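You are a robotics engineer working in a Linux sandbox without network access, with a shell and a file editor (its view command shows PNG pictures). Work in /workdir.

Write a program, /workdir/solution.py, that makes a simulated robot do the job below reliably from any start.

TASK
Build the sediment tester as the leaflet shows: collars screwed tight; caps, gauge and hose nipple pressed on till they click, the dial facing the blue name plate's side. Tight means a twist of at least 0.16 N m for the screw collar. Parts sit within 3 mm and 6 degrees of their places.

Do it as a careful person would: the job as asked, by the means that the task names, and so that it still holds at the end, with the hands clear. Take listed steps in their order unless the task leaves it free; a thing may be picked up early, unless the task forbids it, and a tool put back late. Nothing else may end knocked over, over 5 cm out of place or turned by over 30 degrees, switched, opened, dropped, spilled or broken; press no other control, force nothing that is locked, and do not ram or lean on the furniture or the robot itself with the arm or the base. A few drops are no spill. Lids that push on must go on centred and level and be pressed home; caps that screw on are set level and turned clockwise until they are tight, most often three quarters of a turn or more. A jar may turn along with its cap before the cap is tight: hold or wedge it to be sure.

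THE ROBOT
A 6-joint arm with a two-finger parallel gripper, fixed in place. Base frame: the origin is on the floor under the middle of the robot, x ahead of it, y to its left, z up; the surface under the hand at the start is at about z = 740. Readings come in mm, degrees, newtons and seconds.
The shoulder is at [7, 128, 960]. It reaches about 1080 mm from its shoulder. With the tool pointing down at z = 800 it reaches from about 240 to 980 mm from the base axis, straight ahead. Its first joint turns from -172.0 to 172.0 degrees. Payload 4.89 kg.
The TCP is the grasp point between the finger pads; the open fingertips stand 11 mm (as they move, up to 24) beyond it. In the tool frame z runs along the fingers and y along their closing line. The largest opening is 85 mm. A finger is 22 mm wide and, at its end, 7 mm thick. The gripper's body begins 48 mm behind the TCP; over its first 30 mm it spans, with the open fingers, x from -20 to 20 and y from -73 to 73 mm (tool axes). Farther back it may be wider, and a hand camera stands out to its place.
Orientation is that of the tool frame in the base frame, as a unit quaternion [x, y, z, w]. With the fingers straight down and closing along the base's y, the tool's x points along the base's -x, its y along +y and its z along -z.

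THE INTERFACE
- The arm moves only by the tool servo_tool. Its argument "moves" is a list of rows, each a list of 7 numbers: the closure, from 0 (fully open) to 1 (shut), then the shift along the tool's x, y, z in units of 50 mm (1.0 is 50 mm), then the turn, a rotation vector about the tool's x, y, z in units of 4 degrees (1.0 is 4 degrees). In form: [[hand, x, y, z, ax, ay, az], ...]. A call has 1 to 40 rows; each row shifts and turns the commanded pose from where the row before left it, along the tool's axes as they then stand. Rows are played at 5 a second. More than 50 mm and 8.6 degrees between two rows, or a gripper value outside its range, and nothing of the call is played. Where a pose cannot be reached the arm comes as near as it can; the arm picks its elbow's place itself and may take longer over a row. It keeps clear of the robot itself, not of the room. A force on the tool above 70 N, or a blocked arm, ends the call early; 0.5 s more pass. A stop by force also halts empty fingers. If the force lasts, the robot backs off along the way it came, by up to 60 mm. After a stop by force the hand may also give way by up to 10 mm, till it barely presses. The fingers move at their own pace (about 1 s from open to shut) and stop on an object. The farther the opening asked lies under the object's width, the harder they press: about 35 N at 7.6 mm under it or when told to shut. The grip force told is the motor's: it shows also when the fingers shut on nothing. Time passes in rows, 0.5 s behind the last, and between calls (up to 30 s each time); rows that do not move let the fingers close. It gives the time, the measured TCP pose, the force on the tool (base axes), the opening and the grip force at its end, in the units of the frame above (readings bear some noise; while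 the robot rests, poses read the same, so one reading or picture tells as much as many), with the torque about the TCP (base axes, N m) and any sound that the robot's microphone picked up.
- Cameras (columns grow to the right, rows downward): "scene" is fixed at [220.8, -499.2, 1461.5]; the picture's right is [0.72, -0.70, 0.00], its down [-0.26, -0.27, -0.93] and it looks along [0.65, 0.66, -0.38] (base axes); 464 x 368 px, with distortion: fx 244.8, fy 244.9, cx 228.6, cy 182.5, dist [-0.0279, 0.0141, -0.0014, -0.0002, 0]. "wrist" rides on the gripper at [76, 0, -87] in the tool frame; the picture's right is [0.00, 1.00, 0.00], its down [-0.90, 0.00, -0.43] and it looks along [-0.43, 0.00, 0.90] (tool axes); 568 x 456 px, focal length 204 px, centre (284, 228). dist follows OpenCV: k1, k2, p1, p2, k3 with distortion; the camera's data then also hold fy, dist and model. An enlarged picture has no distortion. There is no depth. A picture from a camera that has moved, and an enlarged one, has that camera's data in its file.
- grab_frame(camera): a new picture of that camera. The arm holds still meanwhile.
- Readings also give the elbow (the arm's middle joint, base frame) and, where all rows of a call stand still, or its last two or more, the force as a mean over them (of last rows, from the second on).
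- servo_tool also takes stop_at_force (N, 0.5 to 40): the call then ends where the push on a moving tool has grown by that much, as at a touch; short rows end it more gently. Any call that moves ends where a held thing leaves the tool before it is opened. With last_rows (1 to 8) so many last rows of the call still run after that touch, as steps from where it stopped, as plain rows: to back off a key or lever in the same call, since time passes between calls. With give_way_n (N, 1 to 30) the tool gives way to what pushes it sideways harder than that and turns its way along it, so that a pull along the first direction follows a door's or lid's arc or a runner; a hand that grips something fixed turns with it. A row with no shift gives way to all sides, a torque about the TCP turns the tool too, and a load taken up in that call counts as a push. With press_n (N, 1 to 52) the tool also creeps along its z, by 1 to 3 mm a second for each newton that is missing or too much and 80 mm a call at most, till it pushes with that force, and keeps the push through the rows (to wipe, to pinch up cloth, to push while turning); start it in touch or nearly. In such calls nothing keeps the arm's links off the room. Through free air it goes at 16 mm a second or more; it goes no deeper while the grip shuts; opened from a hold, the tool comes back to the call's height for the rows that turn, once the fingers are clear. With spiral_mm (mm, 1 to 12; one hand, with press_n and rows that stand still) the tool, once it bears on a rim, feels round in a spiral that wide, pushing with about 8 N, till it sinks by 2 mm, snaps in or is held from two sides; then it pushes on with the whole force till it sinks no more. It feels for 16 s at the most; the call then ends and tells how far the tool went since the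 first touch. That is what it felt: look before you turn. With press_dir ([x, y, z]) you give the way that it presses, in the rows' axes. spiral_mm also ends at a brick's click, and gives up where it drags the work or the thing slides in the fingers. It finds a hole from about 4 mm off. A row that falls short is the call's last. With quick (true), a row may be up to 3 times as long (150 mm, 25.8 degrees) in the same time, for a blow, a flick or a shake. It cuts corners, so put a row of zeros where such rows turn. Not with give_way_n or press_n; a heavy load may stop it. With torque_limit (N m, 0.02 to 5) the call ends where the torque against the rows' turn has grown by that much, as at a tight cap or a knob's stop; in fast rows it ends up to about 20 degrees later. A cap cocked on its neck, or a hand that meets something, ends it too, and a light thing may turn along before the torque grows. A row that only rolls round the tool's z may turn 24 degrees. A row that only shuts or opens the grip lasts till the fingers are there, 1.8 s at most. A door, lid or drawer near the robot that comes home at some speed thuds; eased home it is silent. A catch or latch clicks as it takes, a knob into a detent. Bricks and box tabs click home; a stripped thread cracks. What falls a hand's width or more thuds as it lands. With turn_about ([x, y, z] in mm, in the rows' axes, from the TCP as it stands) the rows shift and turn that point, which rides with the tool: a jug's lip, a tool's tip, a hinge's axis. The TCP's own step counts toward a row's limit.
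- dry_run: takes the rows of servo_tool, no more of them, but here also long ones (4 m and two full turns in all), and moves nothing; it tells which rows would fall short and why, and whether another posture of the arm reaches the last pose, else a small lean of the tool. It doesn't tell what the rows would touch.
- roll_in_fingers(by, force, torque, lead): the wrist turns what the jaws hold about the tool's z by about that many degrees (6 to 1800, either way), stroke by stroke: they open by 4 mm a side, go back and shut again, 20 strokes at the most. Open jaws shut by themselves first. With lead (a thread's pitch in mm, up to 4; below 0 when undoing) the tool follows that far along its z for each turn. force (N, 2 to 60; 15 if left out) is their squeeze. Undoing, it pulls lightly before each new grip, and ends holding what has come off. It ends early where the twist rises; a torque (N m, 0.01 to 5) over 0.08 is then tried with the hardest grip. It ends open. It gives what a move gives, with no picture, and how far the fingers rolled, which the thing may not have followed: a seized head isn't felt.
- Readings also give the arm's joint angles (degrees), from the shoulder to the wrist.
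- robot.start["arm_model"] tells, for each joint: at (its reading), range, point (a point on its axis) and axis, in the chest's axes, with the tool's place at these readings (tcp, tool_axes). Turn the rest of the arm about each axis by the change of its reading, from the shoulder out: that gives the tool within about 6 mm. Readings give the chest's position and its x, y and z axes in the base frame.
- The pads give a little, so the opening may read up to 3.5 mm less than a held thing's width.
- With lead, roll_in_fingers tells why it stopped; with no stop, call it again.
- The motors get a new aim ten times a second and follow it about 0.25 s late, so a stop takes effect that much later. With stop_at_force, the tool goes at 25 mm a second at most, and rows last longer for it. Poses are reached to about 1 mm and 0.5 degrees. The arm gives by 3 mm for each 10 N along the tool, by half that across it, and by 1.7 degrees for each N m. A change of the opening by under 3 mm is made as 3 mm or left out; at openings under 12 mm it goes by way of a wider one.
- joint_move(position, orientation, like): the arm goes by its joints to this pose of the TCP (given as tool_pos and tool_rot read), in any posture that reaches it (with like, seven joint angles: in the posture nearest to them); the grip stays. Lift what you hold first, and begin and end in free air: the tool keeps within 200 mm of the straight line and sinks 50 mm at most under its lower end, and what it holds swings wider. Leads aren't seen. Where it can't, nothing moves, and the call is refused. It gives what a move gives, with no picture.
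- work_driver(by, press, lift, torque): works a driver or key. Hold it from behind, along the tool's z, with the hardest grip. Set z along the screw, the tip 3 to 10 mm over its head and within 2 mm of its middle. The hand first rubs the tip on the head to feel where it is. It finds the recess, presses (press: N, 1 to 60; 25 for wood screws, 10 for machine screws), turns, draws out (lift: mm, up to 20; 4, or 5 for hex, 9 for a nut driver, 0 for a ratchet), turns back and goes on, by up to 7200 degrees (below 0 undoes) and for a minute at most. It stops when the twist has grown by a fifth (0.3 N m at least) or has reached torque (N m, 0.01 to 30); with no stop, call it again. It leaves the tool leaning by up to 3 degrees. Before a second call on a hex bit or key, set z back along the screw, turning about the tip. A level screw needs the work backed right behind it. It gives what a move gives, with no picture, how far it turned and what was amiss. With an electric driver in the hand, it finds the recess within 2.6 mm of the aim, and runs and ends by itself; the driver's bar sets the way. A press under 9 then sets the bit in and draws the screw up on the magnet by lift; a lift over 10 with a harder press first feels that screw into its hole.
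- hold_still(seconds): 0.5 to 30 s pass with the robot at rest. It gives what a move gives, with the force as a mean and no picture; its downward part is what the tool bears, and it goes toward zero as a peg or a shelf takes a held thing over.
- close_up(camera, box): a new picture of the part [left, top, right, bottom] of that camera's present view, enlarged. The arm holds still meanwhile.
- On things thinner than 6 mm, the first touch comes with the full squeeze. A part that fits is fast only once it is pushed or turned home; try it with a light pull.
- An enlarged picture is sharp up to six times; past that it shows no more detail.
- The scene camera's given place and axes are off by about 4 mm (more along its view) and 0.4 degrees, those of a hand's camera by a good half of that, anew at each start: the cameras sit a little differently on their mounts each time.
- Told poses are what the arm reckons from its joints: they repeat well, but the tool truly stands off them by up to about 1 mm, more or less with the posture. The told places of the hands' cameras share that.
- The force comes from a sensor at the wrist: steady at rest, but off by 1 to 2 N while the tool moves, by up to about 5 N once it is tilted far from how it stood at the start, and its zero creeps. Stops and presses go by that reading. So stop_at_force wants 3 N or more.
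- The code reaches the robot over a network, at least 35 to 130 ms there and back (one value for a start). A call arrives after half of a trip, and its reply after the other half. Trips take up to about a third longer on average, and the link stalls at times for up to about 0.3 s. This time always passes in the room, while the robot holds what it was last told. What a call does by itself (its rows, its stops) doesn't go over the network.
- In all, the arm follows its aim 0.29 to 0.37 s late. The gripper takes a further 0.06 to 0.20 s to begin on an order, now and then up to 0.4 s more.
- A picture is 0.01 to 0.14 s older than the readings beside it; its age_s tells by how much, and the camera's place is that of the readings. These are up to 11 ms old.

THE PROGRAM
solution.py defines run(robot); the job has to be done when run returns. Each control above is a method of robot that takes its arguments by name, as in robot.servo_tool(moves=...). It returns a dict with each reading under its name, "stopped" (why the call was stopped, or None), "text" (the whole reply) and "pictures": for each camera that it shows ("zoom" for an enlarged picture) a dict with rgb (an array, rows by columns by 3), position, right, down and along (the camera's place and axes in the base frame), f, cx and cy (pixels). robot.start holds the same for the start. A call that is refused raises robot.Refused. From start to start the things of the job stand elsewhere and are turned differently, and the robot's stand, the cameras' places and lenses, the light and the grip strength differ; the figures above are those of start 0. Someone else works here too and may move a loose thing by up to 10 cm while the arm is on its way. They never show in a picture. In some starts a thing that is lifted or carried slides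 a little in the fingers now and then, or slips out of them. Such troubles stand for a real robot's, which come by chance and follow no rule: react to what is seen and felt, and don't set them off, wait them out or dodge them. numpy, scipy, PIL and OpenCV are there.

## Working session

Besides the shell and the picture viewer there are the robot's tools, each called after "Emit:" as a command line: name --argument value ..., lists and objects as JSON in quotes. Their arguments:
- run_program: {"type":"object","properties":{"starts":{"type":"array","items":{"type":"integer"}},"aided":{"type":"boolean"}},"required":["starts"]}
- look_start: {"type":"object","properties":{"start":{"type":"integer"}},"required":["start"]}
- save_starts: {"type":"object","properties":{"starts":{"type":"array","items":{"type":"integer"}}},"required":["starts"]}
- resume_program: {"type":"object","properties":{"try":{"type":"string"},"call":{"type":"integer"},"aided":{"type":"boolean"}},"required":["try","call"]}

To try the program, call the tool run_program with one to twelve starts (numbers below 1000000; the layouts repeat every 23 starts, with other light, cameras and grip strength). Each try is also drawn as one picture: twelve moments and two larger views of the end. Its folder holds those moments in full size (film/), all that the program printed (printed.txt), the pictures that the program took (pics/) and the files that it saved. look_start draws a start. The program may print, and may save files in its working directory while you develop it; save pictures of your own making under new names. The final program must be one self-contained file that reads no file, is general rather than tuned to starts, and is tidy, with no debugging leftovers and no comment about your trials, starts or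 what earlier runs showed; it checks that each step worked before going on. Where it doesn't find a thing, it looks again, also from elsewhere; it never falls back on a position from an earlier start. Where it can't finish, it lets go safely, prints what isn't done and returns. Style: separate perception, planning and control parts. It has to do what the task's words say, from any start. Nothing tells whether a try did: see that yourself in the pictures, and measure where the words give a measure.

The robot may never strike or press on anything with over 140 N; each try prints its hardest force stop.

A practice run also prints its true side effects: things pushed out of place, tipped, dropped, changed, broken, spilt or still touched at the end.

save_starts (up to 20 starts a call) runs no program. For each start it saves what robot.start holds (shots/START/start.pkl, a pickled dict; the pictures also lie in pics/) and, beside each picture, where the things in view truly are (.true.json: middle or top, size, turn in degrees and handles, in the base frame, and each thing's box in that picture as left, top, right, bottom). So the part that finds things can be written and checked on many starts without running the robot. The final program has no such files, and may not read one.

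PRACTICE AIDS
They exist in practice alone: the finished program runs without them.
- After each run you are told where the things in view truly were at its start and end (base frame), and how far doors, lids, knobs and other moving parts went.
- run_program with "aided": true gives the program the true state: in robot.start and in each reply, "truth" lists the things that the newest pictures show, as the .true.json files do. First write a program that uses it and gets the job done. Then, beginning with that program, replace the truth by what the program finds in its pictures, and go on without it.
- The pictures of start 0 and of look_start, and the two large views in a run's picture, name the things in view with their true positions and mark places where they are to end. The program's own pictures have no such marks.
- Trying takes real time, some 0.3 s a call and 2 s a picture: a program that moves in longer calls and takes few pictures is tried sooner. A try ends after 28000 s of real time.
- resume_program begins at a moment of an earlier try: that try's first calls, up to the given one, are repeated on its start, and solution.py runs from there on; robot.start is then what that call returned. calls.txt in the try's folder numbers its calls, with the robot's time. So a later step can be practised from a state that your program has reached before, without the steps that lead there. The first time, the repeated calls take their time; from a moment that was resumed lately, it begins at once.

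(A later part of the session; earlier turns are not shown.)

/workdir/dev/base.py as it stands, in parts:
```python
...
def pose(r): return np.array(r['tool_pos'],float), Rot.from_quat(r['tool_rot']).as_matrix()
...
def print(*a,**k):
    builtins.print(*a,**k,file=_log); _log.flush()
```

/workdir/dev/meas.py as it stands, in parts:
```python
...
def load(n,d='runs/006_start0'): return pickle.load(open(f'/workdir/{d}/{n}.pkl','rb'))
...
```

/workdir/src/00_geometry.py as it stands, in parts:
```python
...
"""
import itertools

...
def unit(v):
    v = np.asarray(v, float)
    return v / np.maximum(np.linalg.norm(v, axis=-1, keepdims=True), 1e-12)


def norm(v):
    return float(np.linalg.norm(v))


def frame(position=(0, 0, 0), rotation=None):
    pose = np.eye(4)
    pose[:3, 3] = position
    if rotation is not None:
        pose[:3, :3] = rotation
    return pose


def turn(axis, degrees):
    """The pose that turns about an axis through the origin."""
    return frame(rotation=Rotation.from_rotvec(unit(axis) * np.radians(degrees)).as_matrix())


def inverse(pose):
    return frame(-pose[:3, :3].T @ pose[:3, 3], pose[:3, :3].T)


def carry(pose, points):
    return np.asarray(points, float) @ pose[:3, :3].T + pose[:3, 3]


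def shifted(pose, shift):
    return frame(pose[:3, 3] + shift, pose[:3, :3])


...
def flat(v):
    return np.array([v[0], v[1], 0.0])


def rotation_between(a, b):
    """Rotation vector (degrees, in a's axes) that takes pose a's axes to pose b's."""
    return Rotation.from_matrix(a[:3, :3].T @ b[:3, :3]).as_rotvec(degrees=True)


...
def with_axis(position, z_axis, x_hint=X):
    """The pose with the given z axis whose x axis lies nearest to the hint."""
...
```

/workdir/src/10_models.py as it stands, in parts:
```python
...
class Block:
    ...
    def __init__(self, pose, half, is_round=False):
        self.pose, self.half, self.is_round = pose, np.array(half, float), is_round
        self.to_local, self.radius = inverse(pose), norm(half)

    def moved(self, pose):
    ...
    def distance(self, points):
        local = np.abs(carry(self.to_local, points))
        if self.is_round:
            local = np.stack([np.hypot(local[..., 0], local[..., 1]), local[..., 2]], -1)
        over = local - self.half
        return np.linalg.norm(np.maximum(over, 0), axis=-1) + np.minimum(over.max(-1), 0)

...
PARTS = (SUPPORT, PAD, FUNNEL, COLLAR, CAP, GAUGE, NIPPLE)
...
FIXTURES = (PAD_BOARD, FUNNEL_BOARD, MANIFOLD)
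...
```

View /tmp/m.png

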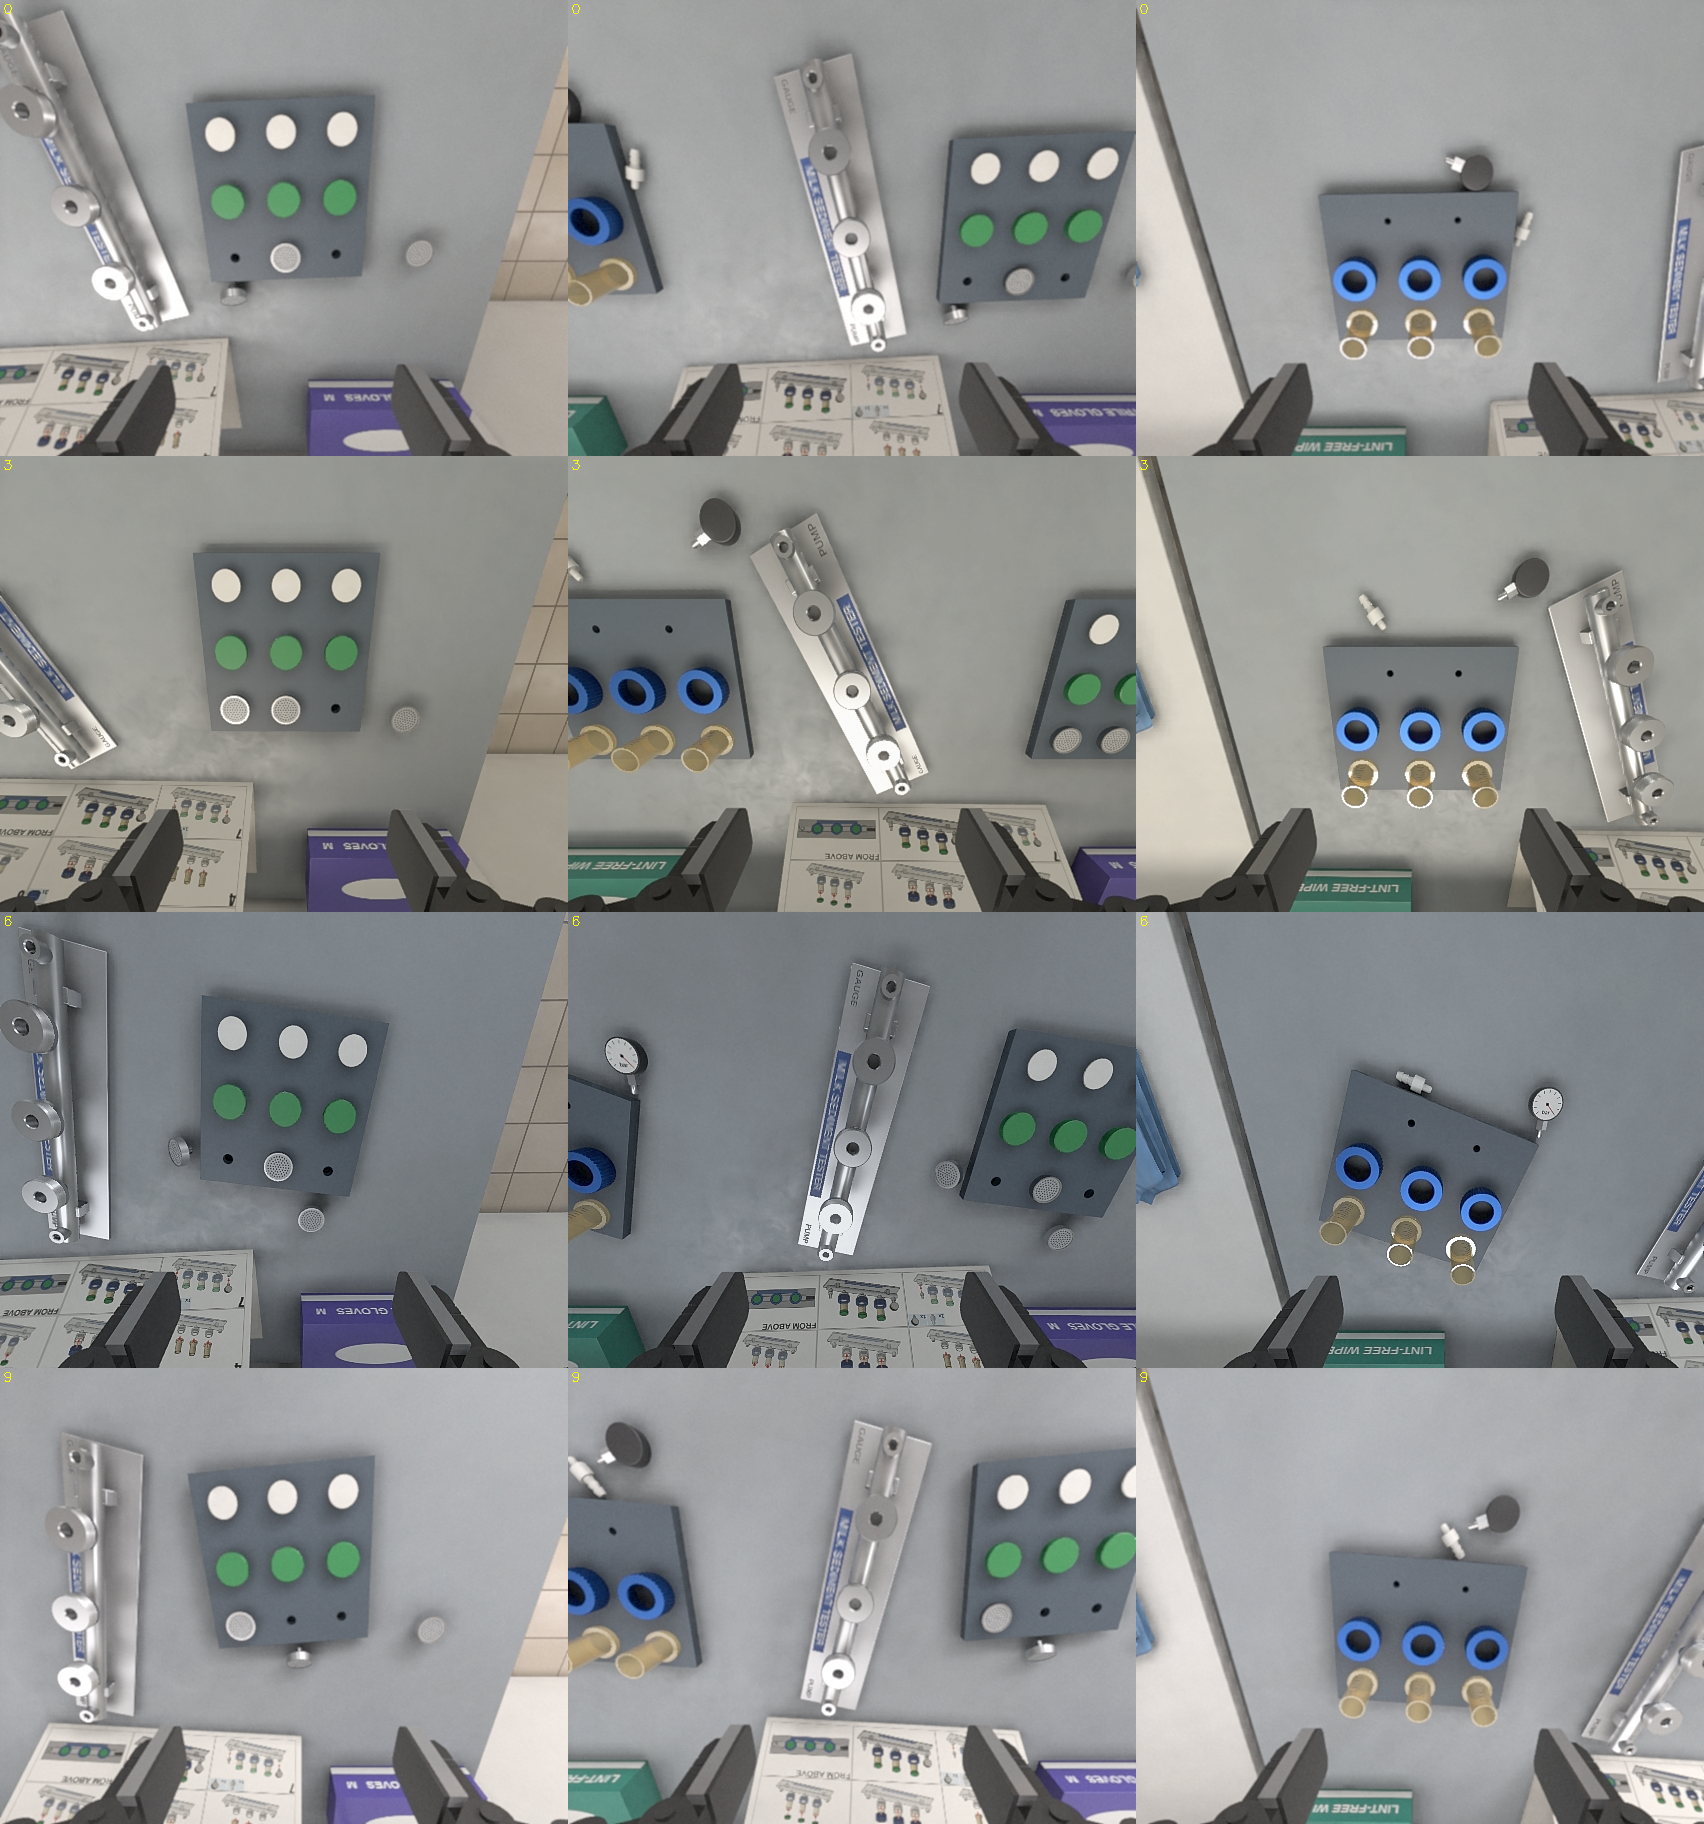

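```bash
cd /workdir && python3 - <<'E'
import pickle,json,glob,numpy as np
s=pickle.load(open('shots/0/start.pkl','rb'))
print(s.keys()); print(s['arm_model'])
for k in range(23):
    T={}
    for f in glob.glob(f'shots/{k}/pics/*.true.json')+glob.glob(f'runs/005_start{k}/pics/*.true.json'):
        for t in json.load(open(f)): T[(t['name'],tuple(t['centre']))]=t
    names=[n for n,_ in T]
    print(k,len(T),[(t['name'][:9],t['centre'],t['yaw'],t['tilt']) for t in T.values() if t['name'] in('vacuum gauge','hose nipple','tester manifold')], set(names)-{'vacuum gauge','hose nipple','tester manifold','pad support','cotton pad','filter funnel','screw collar','dust cap'})
E
ls runs/005_start0 runs/005_start0/pics; cat runs/005_start0/solution.py | tail -30
```

```text
dict_keys(['stopped', 'text', 't', 'tool_pos', 'tool_rot', 'wrist_force', 'wrist_torque', 'grip_width', 'finger_force', 'joint angles', 'elbow', 'chest position', 'chest axes', 'pictures', 'arm_model'])
{'at': [22.51, 11.32, 0.0, 86.49, 97.98, 89.96, 22.46], 'range': [[-170.0, 170.0], [-95.0, 112.0], [0.0, 0.0], [2.0, 164.0], [-66.0, 273.0], [-170.0, 170.0], [-175.0, 175.0]], 'point': [[60.0, 0.0, 0.0], [7.2, 127.5, 0.0], [7.2, 127.5, 0.0], [134.4, 38.4, 416.7], [493.2, 187.1, 363.5], [444.5, 304.4, 363.5], [537.2, 342.8, 263.8]], 'axis': [[0.0, 0.0, 1.0], [-0.3828, 0.9238, 0.0], [0.0, 0.0, 0.0], [-0.3828, 0.9238, 0.0], [0.3828, -0.9238, 0.0], [-0.9238, -0.3828, -0.0029], [0.0024, 0.0018, -1.0]], 'slides': [False, False, False, False, False, False, False], 'tcp': [537.5, 343.1, 121.7], 'tool_axes': [[-1.0, -0.0007, -0.0024], [-0.0008, 1.0, 0.0018], [0.0024, 0.0018, -1.0]]}
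runs/005_start0:
calls.txt
film
film.png
pics
printed.txt
solution.py

runs/005_start0/pics:
000_scene.json
000_scene.png
000_wrist.json
000_wrist.png
003_zoom.json
003_zoom.png
005_zoom.json
005_zoom.png
008_zoom.json
008_zoom.png
        n=int(max(1,np.ceil(np.linalg.norm(p-p0)/step),np.ceil(np.degrees(np.linalg.norm(rv))/8)))
        rows=[]
        for i in range(n):
            Ri=R0@Rot.from_rotvec(rv*i/n).as_matrix()
            rows.append([s.g,*(Ri.T@(p-p0)/n/50),*(np.degrees(rv)/n/4)])
        for i in range(0,n,40):
            s.last=s.r.servo_tool(moves=rows[i:i+40],**k)
        s.show('go')
        return s.last
    def grip(s,g):
        s.g=g
        s.last=s.r.servo_tool(moves=[[g,0,0,0,0,0,0]]*2); s.show('grip %.3f'%g)
    def cam(s):
        p,R=pose(s.last)
        return dict(position=p+R@CAM,right=R@[0,1,0],down=R@[-.9008,0,-.4342],along=R@[-.4342,0,.9008],f=204.,cx=284.,cy=228.)
    def zoom(s,P,k):
        u,v=proj(s.cam(),P); w,h=284/k,228/k
        u=np.clip(u,w,568-w); v=np.clip(v,h,456-h)
        return s.r.close_up(camera='wrist',box=[float(u-w),float(v-h),float(u+w),float(v+h)])['pictures']['zoom']
def things(robot,name):
    return [np.array(t['centre']) for t in robot.start['truth'] if t['name']==name]
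def run(robot):
    a=A(robot)
    caps=np.mean(things(robot,'dust cap'),0); col=np.mean(things(robot,'screw collar'),0); man=things(robot,'tester manifold')[0]
    v=np.array([1,1,0])/2**.5
    p,R=pose(a.last)
    a.go([p[0],p[1],1080],R)
    for c,k in ((caps+v*40,1.5),(man,1.5),(col-v*60,1.5)):
        a.go([c[0]+0,c[1]+0,1080],down(45))
        a.zoom(c,k)Traceback (most recent call last):
  File "<stdin>", line 7, in <module>
TypeError: string indices must be integers, not 'str'
```

```bash
cd /workdir && python3 - <<'E'
import pickle,json,glob,numpy as np
for k in range(23):
    T={}
    for f in glob.glob(f'shots/{k}/pics/*.true.json'):
        d=json.load(open(f))
        if isinstance(d,dict): d=d['things']
        for t in d: T[(t['name'],tuple(t['centre']))]=t
    names=[n for n,_ in T]
    print(k,len(T),[(t['name'][:6],[int(c) for c in t['centre']],int(t['yaw']),t['tilt']) for t in T.values() if t['name'] in('vacuum gauge','hose nipple','tester manifold')], set(names)-{'vacuum gauge','hose nipple','tester manifold','pad support','cotton pad','filter funnel','screw collar','dust cap'} or '')
E
```

```text
0 16 [('tester', [603, 293, 780], 59, 0)] 
1 16 [('tester', [728, 233, 780], -135, 0)] 
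2 16 [('tester', [559, 346, 780], 57, 0)] 
3 16 [('tester', [732, 296, 780], -109, 0)] 
4 16 [('tester', [685, 211, 780], 0, 0)] 
5 16 [('tester', [698, 360, 780], -130, 0)] 
6 16 [('tester', [656, 372, 780], 31, 0)] 
7 16 [('tester', [710, 360, 780], -36, 0)] 
8 16 [('tester', [688, 338, 780], 103, 0)] 
9 16 [('tester', [711, 318, 780], 31, 0)] 
10 16 [('tester', [667, 380, 780], 139, 0)] 
11 16 [('tester', [661, 226, 780], 14, 0)] 
12 16 [('tester', [735, 436, 780], -69, 0)] 
13 16 [('tester', [657, 374, 780], -50, 0)] 
14 16 [('tester', [554, 352, 780], 150, 0)] 
15 16 [('tester', [734, 234, 780], 82, 0)] 
16 16 [('tester', [667, 291, 780], -97, 0)] 
17 16 [('tester', [715, 296, 780], -62, 0)] 
18 16 [('tester', [698, 331, 780], -52, 0)] 
19 16 [('tester', [630, 312, 780], -90, 0)] 
20 16 [('tester', [605, 303, 780], 104, 0)] 
21 16 [('tester', [641, 427, 780], -38, 0)] 
22 16 [('tester', [696, 260, 780], -52, 0)] 
```

```bash
cd /workdir && cat > src/15_hand.py <<'E'


def fingertip(opening):
    """How far the fingertips stand beyond the TCP."""
    return float(np.interp(opening, (0, 18.3, 32.4, 42.3, 56.4, 64.5, 85.2), (23.8, 23.9, 23.0, 21.8, 19.4, 17.5, 10.5)))


def hand_boxes(opening):
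    """The gripper as boxes (low corner, high corner) in the tool frame."""
    tip, half = fingertip(opening), opening / 2
    finger = [((-11, half, tip - 38), (11, half + 7.5, tip)),
              ((-12, half + 6, tip - 22), (12, half + 12, tip - 9)),
              ((-14, half + 6, tip - 50), (14, half + 19, tip - 22)),
              ((-20, half + 2, tip - 58), (20, half + 22, tip - 39)),
              ((-20, min(half, 0.5 * half + 6), -55), (20, 0.45 * half + 54, tip - 54))]
    boxes = [((-20, -0.3 * half - 60, -85), (20, 0.3 * half + 60, -PALM))]
    for (x0, y0, z0), (x1, y1, z1) in finger:
        boxes += [((x0, y0, z0), (x1, y1, z1)), ((x0, -y1, z0), (x1, -y0, z1))]
    return np.array(boxes, float)


PALM = 47.6
WRIST_BOXES = np.array([((-42, -42, -190), (42, 42, -75)), ((-54, -25, -112), (-30, 25, -73)),
                        ((40, -14, -118), (92, 14, -70))], float)


@functools.lru_cache(maxsize=None)
def hand_skin(opening, spacing):
    """Points on the hand with its camera, closest together at the fingertips."""
    points = []
    for low, high in np.concatenate([hand_boxes(opening), WRIST_BOXES]):
        counts = np.ceil((high - low) / (spacing * (1 if high[2] > 0 else 2 if high[2] > -60 else 4))).astype(int)
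        grid = np.indices(counts + 1).reshape(3, -1).T
        points.append(low + (high - low) * grid[((grid == 0) | (grid == counts)).any(1)] / counts)
    return np.vstack(points)
E
sed -i 's/^import itertools/import functools\nimport itertools/' src/00_geometry.py
cat > src/40_plan.py <<'E'


# =============================================================================
# Planning
# =============================================================================

class Linkage:
    """The arm's shape: a swivel, two long links in one plane and a wrist that is set off from that plane."""

    ROLL_LIMIT, LEAN_LIMIT = 168.0, 62.0

    def __init__(self, start):
        model = start["arm_model"]
        base, shoulder, _, elbow, knuckle, bend, flange = np.array(model["point"], float)
        side, bend_axis = np.array(model["axis"], float)[[1, 5]]
        wrist = bend + bend_axis * ((flange - bend) @ bend_axis)
        self.base = base + start["chest position"]
        self.reach = norm(np.cross(elbow - shoulder, side)) + norm(np.cross(knuckle - elbow, side)) - 9
        self.offset, self.link, self.hand = (bend - base) @ side, norm(wrist - bend), norm(model["tcp"] - wrist)

    def posture(self, tools):
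        """For tool poses: the last joint's roll, the span of the long links, and the middles of the wrist's housings."""
        x, z = tools[..., :3, 0], tools[..., :3, 2]
        wrist = tools[..., :3, 3] - self.hand * z
        dx, dy, _ = np.moveaxis(wrist - self.base, -1, 0)
        swivel = np.arctan2(dy, dx) - np.arcsin(self.offset / np.maximum(np.hypot(dx, dy), self.offset))
        side = np.stack([-np.sin(swivel), np.cos(swivel), 0 * swivel], -1)
        back = unit(np.cross(side, z))
        knuckle = wrist + self.link * back
        forearm_end = knuckle - self.offset * side
        roll = np.degrees(np.arctan2((np.cross(back, x) * z).sum(-1), (back * x).sum(-1)))
        return roll, np.linalg.norm(forearm_end - self.base, axis=-1), np.stack([wrist, knuckle, forearm_end], -2)

    def roll(self, tool):
        return float(self.posture(tool)[0])

    def rolled(self, tool, roll):
        """The tool, turned about its z till the last joint has this angle."""
        return tool @ turn(Z, roll - self.roll(tool))

    def within_reach(self, tool):
        """The tool, drawn in toward the base as far as the arm needs."""
        for _ in range(4):
            excess = self.posture(tool)[1] - self.reach
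            if excess > 0:
                tool = shifted(tool, 1.1 * excess * unit(flat(self.base - tool[:3, 3])))
        return tool

    def strain(self, tools):
        """How awkward tool poses are for the arm; infinite where it cannot take them."""
        roll, span, _ = self.posture(tools)
        lean = np.degrees(np.arccos(np.clip(-tools[..., 2, 2], -1, 1)))
        cost = (lean / 28) ** 2 + 0.5 * (roll / self.ROLL_LIMIT) ** 2 + (np.maximum(span - self.reach + 40, 0) / 28) ** 2
        able = (span < self.reach) & (span > 0.3 * self.reach) & (np.abs(roll) < self.ROLL_LIMIT) & (lean < self.LEAN_LIMIT)
        return np.where(able, cost, np.inf)


class Room:
    """What the hand has to keep clear of: the bench, the things on it, and whatever stands beyond them.

    Beyond the ground between the robot and the known things, the hand keeps inside a bowl that widens upward.
    """

    CELL, CELLS, FAR = 6.0, 440, 30.0
    BOWL_SLOPE, BOWL_DEPTH, HOUSING = 0.55, 290.0, 62.0

    def __init__(self, linkage, bench, things, without=None):
        self.linkage, self.bench = linkage, bench
        self.blocks = [block for thing in things if thing is not without for block in thing.blocks]
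        ground = np.zeros((self.CELLS, self.CELLS), np.uint8)
        for thing in things:
            hull = cv2.convexHull(self.cells(np.vstack([carry(thing.pose, thing.kind.model.skin), linkage.base])))
            cv2.fillConvexPoly(ground, hull, 1)
            cv2.polylines(ground, [hull], True, 1, int((30 if thing.kind in FIXTURES or thing.seat else 90) / self.CELL))
        ground = cv2.morphologyEx(ground, cv2.MORPH_CLOSE, cv2.getStructuringElement(cv2.MORPH_ELLIPSE, (21, 21)))
        beyond = cv2.distanceTransform(1 - ground, cv2.DIST_L2, 5) * self.CELL
        self.floor = np.minimum(beyond / self.BOWL_SLOPE, self.BOWL_DEPTH) + bench

    def cells(self, points):
        return np.clip(np.round(points[..., :2] / self.CELL) + self.CELLS // 2, 0, self.CELLS - 1).astype(np.int32)

    def gaps(self, points, far=FAR):
        """The least distance to anything for each set of points (sets by points by 3), up to far."""
        cells = self.cells(points)
        gaps = np.minimum((points[..., 2] - self.floor[cells[..., 1], cells[..., 0]]).min(1), far)
        low, high = points.min((0, 1)), points.max((0, 1))
        for block in self.blocks:
            middle, size = block.pose[:3, 3], block.extent + far
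            if (middle + size > low).all() and (middle - size < high).all():
                near = np.nonzero((np.abs(points - middle) < size).all(-1))
                np.minimum.at(gaps, near[0], block.distance(points[near]))
        return gaps

    def clearance(self, tools, opening, load=None, spacing=4.0):
        """The least distance to anything for each tool pose; load are the tool-frame points of what is held."""
        tools = np.asarray(tools)
        skin = hand_skin(int(round(opening)), spacing)
        skin = skin if load is None else np.vstack([skin, load])
        hand = self.gaps(skin @ tools[:, :3, :3].transpose(0, 2, 1) + tools[:, None, :3, 3])
        return np.minimum(hand, self.gaps(self.linkage.posture(tools)[2], self.FAR + self.HOUSING) - self.HOUSING)

    def route(self, start, goal, opening, load=None):
        """Poses that lead from start to goal, over whatever lies between."""
        linkage = self.linkage
        rolls = linkage.roll(start), linkage.roll(goal)
        count = int(max(norm(goal[:3, 3] - start[:3, 3]) / 40, abs(rolls[1] - rolls[0]) / 7.5,
                        norm(rotation_between(start, goal)) / 7.5)) + 1
        line = []
        for share in np.linspace(0, 1, count + 1):
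            between = (1 - share) * start + share * goal
            line.append(linkage.rolled(with_axis(between[:3, 3], between[:3, 2]), np.interp(share, (0, 1), rolls)))
        ends = self.clearance([start, goal], opening, load, 8.0)
        best, best_slack = None, -np.inf
        for height in np.arange(min(start[2, 3], goal[2, 3]), self.bench + self.BOWL_DEPTH + 80, 20):
            raised = [linkage.within_reach(shifted(pose, max(height - pose[2, 3], 0) * Z)) for pose in line]
            path = [start] + raised + [goal]
            checks = np.array([a + share * (b - a) for a, b in zip(path, path[1:])
                               for share in np.linspace(0, 1, int(norm(b[:3, 3] - a[:3, 3]) / 20) + 2)[1:]])
            wanted = np.full(len(checks), 22.0)
            for end, gap in zip((start, goal), ends):
                turned = np.linalg.norm(checks[:, :3, :3] - end[:3, :3], axis=(1, 2))
                away = np.linalg.norm(checks[:, :2, 3] - end[:2, 3], axis=1) + 50 * turned
                wanted = np.minimum(wanted, min(gap, 10) - 1 + 0.6 * away)
            slack = (self.clearance(checks, opening, load, 8.0) - wanted).min()
            if slack > best_slack:
                best, best_slack = path, slack
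            if slack >= 0:
                break
        return [b for a, b in zip(best, best[1:]) if np.abs(b - a).max() > 1e-3] or [goal]

    def viewpoint(self, tools, near, opening, load=None):
        """Of the tool poses, the one that is free and handiest coming from the pose near; None if there is none."""
        tools = np.array(tools)
        cost = self.linkage.strain(tools) + np.abs(self.linkage.posture(tools)[0] - self.linkage.roll(near)) / 60
        for index in np.argsort(cost):
            if np.isfinite(cost[index]) and self.clearance(tools[[index]], opening, load, 8.0)[0] > 15:
                return tools[index]
        return None


class Holds:
    """The ways to hold a kind of part: its poses in the tool frame, with the widths and costs of these holds."""

    def __init__(self, kind):
        poses, self.widths, costs = [], [], []
        for grip, side, pitch in itertools.product(kind.grips, (1, -1), np.arange(0, 360, 7.5)):
            axes = with_axis(grip.centre, side * grip.closing, Z) @ turn(Z, pitch) @ turn(X, 90)
            contact = np.linspace(-grip.half, grip.half, 21)[:, None] * (grip.line @ axes[:3, :3])
            for (rank, bite), offset in itertools.product(enumerate(grip.bites), (0, -5, 5)):
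                on_pad = (np.abs(contact[:, 0] - offset) < 10) & (contact[:, 2] < bite - 1.5) & (contact[:, 2] > bite - 36)
                overlap = 2 * grip.half * on_pad.mean()
                if overlap >= min(3.0, 1.9 * grip.half):
                    poses.append(inverse(axes @ frame((offset, 0, bite - fingertip(grip.width)))))
                    self.widths.append(grip.width)
                    costs.append(grip.cost + 8 / min(overlap, 20) + 0.1 * rank + 0.15 * abs(offset))
        self.poses, self.costs, self.kind = np.array(poses), np.array(costs), kind
        self.inverses = np.linalg.inv(self.poses)

    def fits_hand(self, index):
        """Whether the part stays off all but the finger pads."""
        skin = carry(self.inverses[index], hand_skin(int(round(self.widths[index])) + 3, 4.0))
        return all(block.distance(skin).min() > 0.3 for block in self.kind.blocks)


holds_of = functools.lru_cache(maxsize=None)(Holds)


class Station:
    """A tool pose at which a part is taken or left, with the opening to use there and its cost."""

    def __init__(self, tool, opening, cost):
        self.tool, self.opening, self.cost = tool, opening, cost


class Transfer:
    """A plan to move a part: its pose in the tool frame, the grip's width, and where it is taken and left."""

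    def __init__(self, held, width, take, leave):
        self.held, self.width, self.take, self.leave = held, width, take, leave


STAND_OFF = 50.0


def backed(tool, distance=STAND_OFF):
    return tool @ frame((0, 0, -distance))


def best_station(room, tools, costs, width, rise, ceiling):
    """The cheapest of the tool poses where the open hand can come and go and the shut one can rise."""
    order = [i for i in np.argsort(costs) if costs[i] < ceiling]
    best = None
    for index, rough in zip(order, room.clearance(tools[order], width + 4, spacing=12.0) if order else []):
        tool = tools[index]
        if rough < 0.8 or costs[index] + 3 / min(rough, 10) >= ceiling:
            continue
        shut = room.clearance([shifted(tool, up * Z) for up in (0, rise / 3, 2 * rise / 3, rise)], width).min()
        for play in (14, 9, 5) if shut > 0.8 else ():
            gap = min(shut, room.clearance([backed(tool, back) for back in (0, 15, 32, STAND_OFF)], width + play).min())
            cost = costs[index] + 3 / min(gap, 10) + 5 / play if gap > 0.8 else np.inf
            if cost < ceiling:
                best, ceiling = Station(tool, width + play, cost), cost
    return best


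def plan_transfer(room, thing, goals, goal_costs, rise, ceiling=25.0):
    """The cheapest way to bring a thing into one of the goal poses, which it enters from rise mm above; or None."""
    holds, linkage = holds_of(thing.kind), room.linkage
    starts, goals = thing.pose @ thing.kind.spins, np.array(goals)
    steep = -np.cos(np.radians(linkage.LEAN_LIMIT))
    usable = np.nonzero(((starts[:, 2, :3] @ holds.inverses[:, :3, 2].T).min(0) < steep)
                        & ((goals[:, 2, :3] @ holds.inverses[:, :3, 2].T).min(0) < steep))[0]
    takes, leaves = starts @ holds.inverses[usable, None], goals @ holds.inverses[usable, None]
    take_costs = np.maximum(linkage.strain(takes), linkage.strain(takes + frame(25 * Z) - np.eye(4)))
    leave_costs = np.maximum(linkage.strain(leaves), linkage.strain(leaves + frame(rise * Z) - np.eye(4))) + goal_costs
    least = 3 / 10 + 5 / 14
    bounds = holds.costs[usable] + take_costs.min(1) + leave_costs.min(1) + 2 * least
    best = None
    for i in np.argsort(bounds):
        index, width = usable[i], holds.widths[usable[i]]
        if bounds[i] >= ceiling - 0.3:
            break
        left = ceiling - holds.costs[index]
        take = best_station(room, takes[i], take_costs[i], width, 25, left - leave_costs[i].min() - least)
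        if take and holds.fits_hand(index):
            leave = best_station(room, leaves[i], leave_costs[i], width, rise, left - take.cost)
            if leave:
                best = Transfer(holds.poses[index], width, take, leave)
                ceiling = holds.costs[index] + take.cost + leave.cost
    return best
E
python3 - <<'E'
import re
p='/workdir/src/10_models.py'; s=open(p).read()
s=s.replace("""        self.to_local, self.radius = inverse(pose), norm(half)
""","""        self.to_local = inverse(pose)
        self.extent = np.abs(pose[:3, :3]) @ (self.half[[0, 0, 1]] if is_round else self.half)
""")
open(p,'w').write(s)
E
cat > /tmp/t.py <<'E'
import sys,time; sys.path.insert(0,'/workdir/dev')
from off import *
st=pickle.load(open('/workdir/shots/0/start.pkl','rb'))
L=Linkage(st); print(vars(L))
tool=frame(st['tool_pos'],Rotation.from_quat(st['tool_rot']).as_matrix()); print(L.posture(tool))
print(hand_skin(40,4.).shape,hand_skin(40,8.).shape,hand_skin(40,12.).shape)
for k in PARTS:
    t=time.time(); h=holds_of(k); print(k.name,len(h.costs),time.time()-t)
E
python3 /tmp/t.py
```

```text
{'base': array([ 60.1,  -0.1, 960. ]), 'reach': 807.9605312106416, 'offset': np.float64(134.01811999999995), 'link': 100.04418331943585, 'hand': 242.09115667423893}
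(np.float64(22.51958109341954), np.float64(595.6721716108718), array([[ 537.02,  342.72, 1323.89],
       [ 444.6 ,  304.4 , 1323.63],
       [ 495.93,  180.6 , 1323.63]]))
(2158, 3) (664, 3) (360, 3)
pad support 820 0.026934385299682617
cotton pad 288 0.015512228012084961
filter funnel 1152 0.04125833511352539
screw collar 920 0.028978347778320312
dust cap 708 0.02417588233947754
vacuum gauge 21312 0.6671535968780518
hose nipple 2592 0.11676979064941406
```

```bash
cd /workdir && tail -25 runs/012_start0/solution.py; tail -42 runs/020_start0/solution.py; grep -n "snap\|heard" runs/020_start0/log.txt | head
```

```text
            _calls[0] += 1
            return f(**k)
        return g
def scene_zoom(robot, P, k, name):
    s = robot._scene if hasattr(robot, '_scene') else None
def truth(robot, name):
    return [t for t in robot.start.get('truth', []) if t['name'] == name]
def run(robot):
    robot=Spy(robot); arm=Arm(robot); cam=Camera(robot,arm)
    M=frame((603,293,740))@turn(Z,59)
    T=[('pad',np.array([391,400,772.]),45),('cap',np.array([391,499,772.]),45),('sup',np.array([489,505,770.]),45),('boss',carry(M,(0,0,80)),30),('gport',carry(M,(-158,0,60)),20),('nport',carry(M,(158,0,60)),45),
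       ('col',np.array([819,57,787.]),0),('fun',np.array([869,109,800.]),0),('gauge',np.array([745,-52,749.]),0),('nip',np.array([742,54,749.]),0)]
    for n,P,y0 in T:
        log('TARGET',n)
        arm.follow([placed(arm.aim,[*arm.position[:2],960]),tool_down([*P[:2],960],y0)])
        d=150 if n!='fun' else 190
        vs=[(d+(30 if n in('gauge','nip') else 0),y0-80,0,0),(d+30,y0-80,0,37),(d+30,y0+80,0,37),(d+30,y0,25,30)]
        if n=='pad': vs+=[(d,y0+90,0,0),(d,y0,0,0),(300,y0,0,0),(300,y0,0,30),(d,y0,-25,25)]
        for dist,yaw,lean,sl in vs:
            g=cam.tool_for(P,dist,yaw,lean,sl)
            arm.follow([shifted(arm.aim,40*Z),shifted(g,40*Z),g],rest=2); cam.view(P,{'fun':100,'col':70}.get(n,60))
    arm.follow([tool_down([600,0,900],0)])
    for k in range(8):
        g=tool_down([600+3.3*k,7.7*k,850],10*k); arm.follow([g]); c=_calls[0]; arm.settle(g,np.array([0,0,30.])); e=carry(arm.pose,[0,0,30])-carry(g,[0,0,30])
        arm.touch(-8*Z); log('SETTLE',_calls[0]-c-1,e,carry(arm.pose,[0,0,30])-carry(g,[0,0,30]))
    arm.follow([shifted(arm.aim,-2.4*Z)],step=3)
def grasp_at(m,T,g,w,extra=10):
    arm.grip(w+extra); back=-g[:3,2]
    over(shifted(g,50*back),950); arm.follow([shifted(g,5*back)],step=15); arm.settle(g,np.array([0,0,20.]),.3)
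    arm.grip(0); log('GRIP',arm.opening); H=inverse(arm.pose)@T
    arm.follow([shifted(arm.aim,20*Z)],step=8,rest=0); arm.follow([shifted(arm.aim,60*Z)]); return H
def inhand2(m,H):
    v=cam.view(carry(arm.pose@H,m.skin.mean(0)),75)
    f=fit_model([v],m,v.tool@H,np.array([2,1,2,3,5,3]),axes=v.tool,pivot=m.skin.mean(0),reach=2)
    H2=inverse(v.tool)@f.pose; log('HAND',H[:3,3],H[:3,2],'->',H2[:3,3],H2[:3,2],f.support); return H2
def look(m,T):
    c=carry(T,m.skin.mean(0)); vs=[]
    for k,(d,sl) in enumerate(((170,0),(170,35))):
        over(cam.tool_for(c,d,0,0,sl),850); vs.append(cam.view(c,85))
    T,_=slide_to_edges(vs[0],m,T,8,normal=Z)
    f=fit_model(vs,m,T,np.array([5,5,2,1,1,10]),pivot=m.skin.mean(0),reach=2.5); log('LOOK',f.pose[:3,3],f.pose[:3,2],f.support); return f.pose
def run(robot):
    setup(robot); yaw=-31
    letgo(64,110)
    F=locate(FUNNEL,frame((603.2,293.3,826.2)),yaw,75,width=110,spread=np.array([3,3,2,2,2,.01])); P=carry(F,[0,0,75])
    T=locate(CAP,frame((390.4,499.9,761)),45,12)
    H=pick(CAP,T,45,40,3)
    H=put(CAP,H,P,yaw,3,8); creep(22,H,P); letgo(52)
    locate(CAP,frame(P-10*Z),yaw,12)
    G=locate(PORT,M@frame((-158,0,58)),yaw,width=40)[:3,3]; N=locate(PORT,M@frame((158,0,58)),yaw,width=40)[:3,3]
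    for m,T,w,Pt in ((NIPPLE,with_axis((751.7,60.5,750),(-.878,-.479,0),(.479,-.878,0)),18,N),(GAUGE,with_axis((754,-71.4,750),(-.42,.907,0),(-.907,-.42,0)),40,G)):
        T=look(m,T); a=T[:3,2]; c=carry(T,[0,0,12 if m is NIPPLE else 32])
        if m is NIPPLE: g=tool_down(c+(fingertip(46)-6)*Z,bearing(a)+90); w0=46
        else: g=tool_down(c+(fingertip(40)-5)*Z,25); w0=40
        log('CALLS',_calls[0])
        H=grasp_at(m,T,g,w0); goal=frame((600,0,c[2]))@turn(Z,(211 if m is NIPPLE else 149)-bearing(a))@frame(-c)@T
        g=goal@inverse(H); over(shifted(g,8*Z),900); arm.touch(-12*Z); letgo(w0+10)
        T=look(m,goal); a=unit(flat(T[:3,2])); c=carry(T,[0,0,8 if m is NIPPLE else 32])
        g=tool_down((0,0,0),bearing(-a),45); g=placed(g,c-g[:3,2]*(fingertip(w)-(4 if m is NIPPLE else 4))+(2.5*Z))
        log('CALLS',_calls[0])
        H=inhand2(m,grasp_at(m,T,g,w))
        ty=59+180-90 if m is GAUGE else 0
        goal=frame(Pt)@turn(Z,59)
        if m is NIPPLE: goal=min((frame(Pt)@turn(Z,s) for s in range(0,360,10)),key=lambda q:(q@inverse(H))[:3,2]@heading(149))
        g=goal@inverse(H); log('PLACE',g[:3,2],g[:3,0]); arm.follow([shifted(arm.aim,150*Z)]); over(shifted(g,40*Z),1000); H=inhand2(m,H); g=goal@inverse(H)
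        arm.follow([shifted(g,16*Z)],step=12); arm.settle(shifted(g,14*Z),H[:3,3]); t=arm.touch(-17*Z); log('PUT',t,carry(arm.pose,H[:3,3])-Pt)
        creep(22,H,Pt); arm.grip(w+12); arm.follow([shifted(arm.aim,-60*arm.aim[:3,2])]); cam.view(Pt+15*Z,90)
50:   #37 t274 [603.4 292.8 919.6] F [-1.9  0.8 17.8] Tz 0.0 w 39.9 34.1 heard: snap
206:   #140 t432 [818.9 -49.5 832.1] F [ 0.3  0.2 -0.1] Tz 0.01 w 30.0 0.0 heard: pop
```

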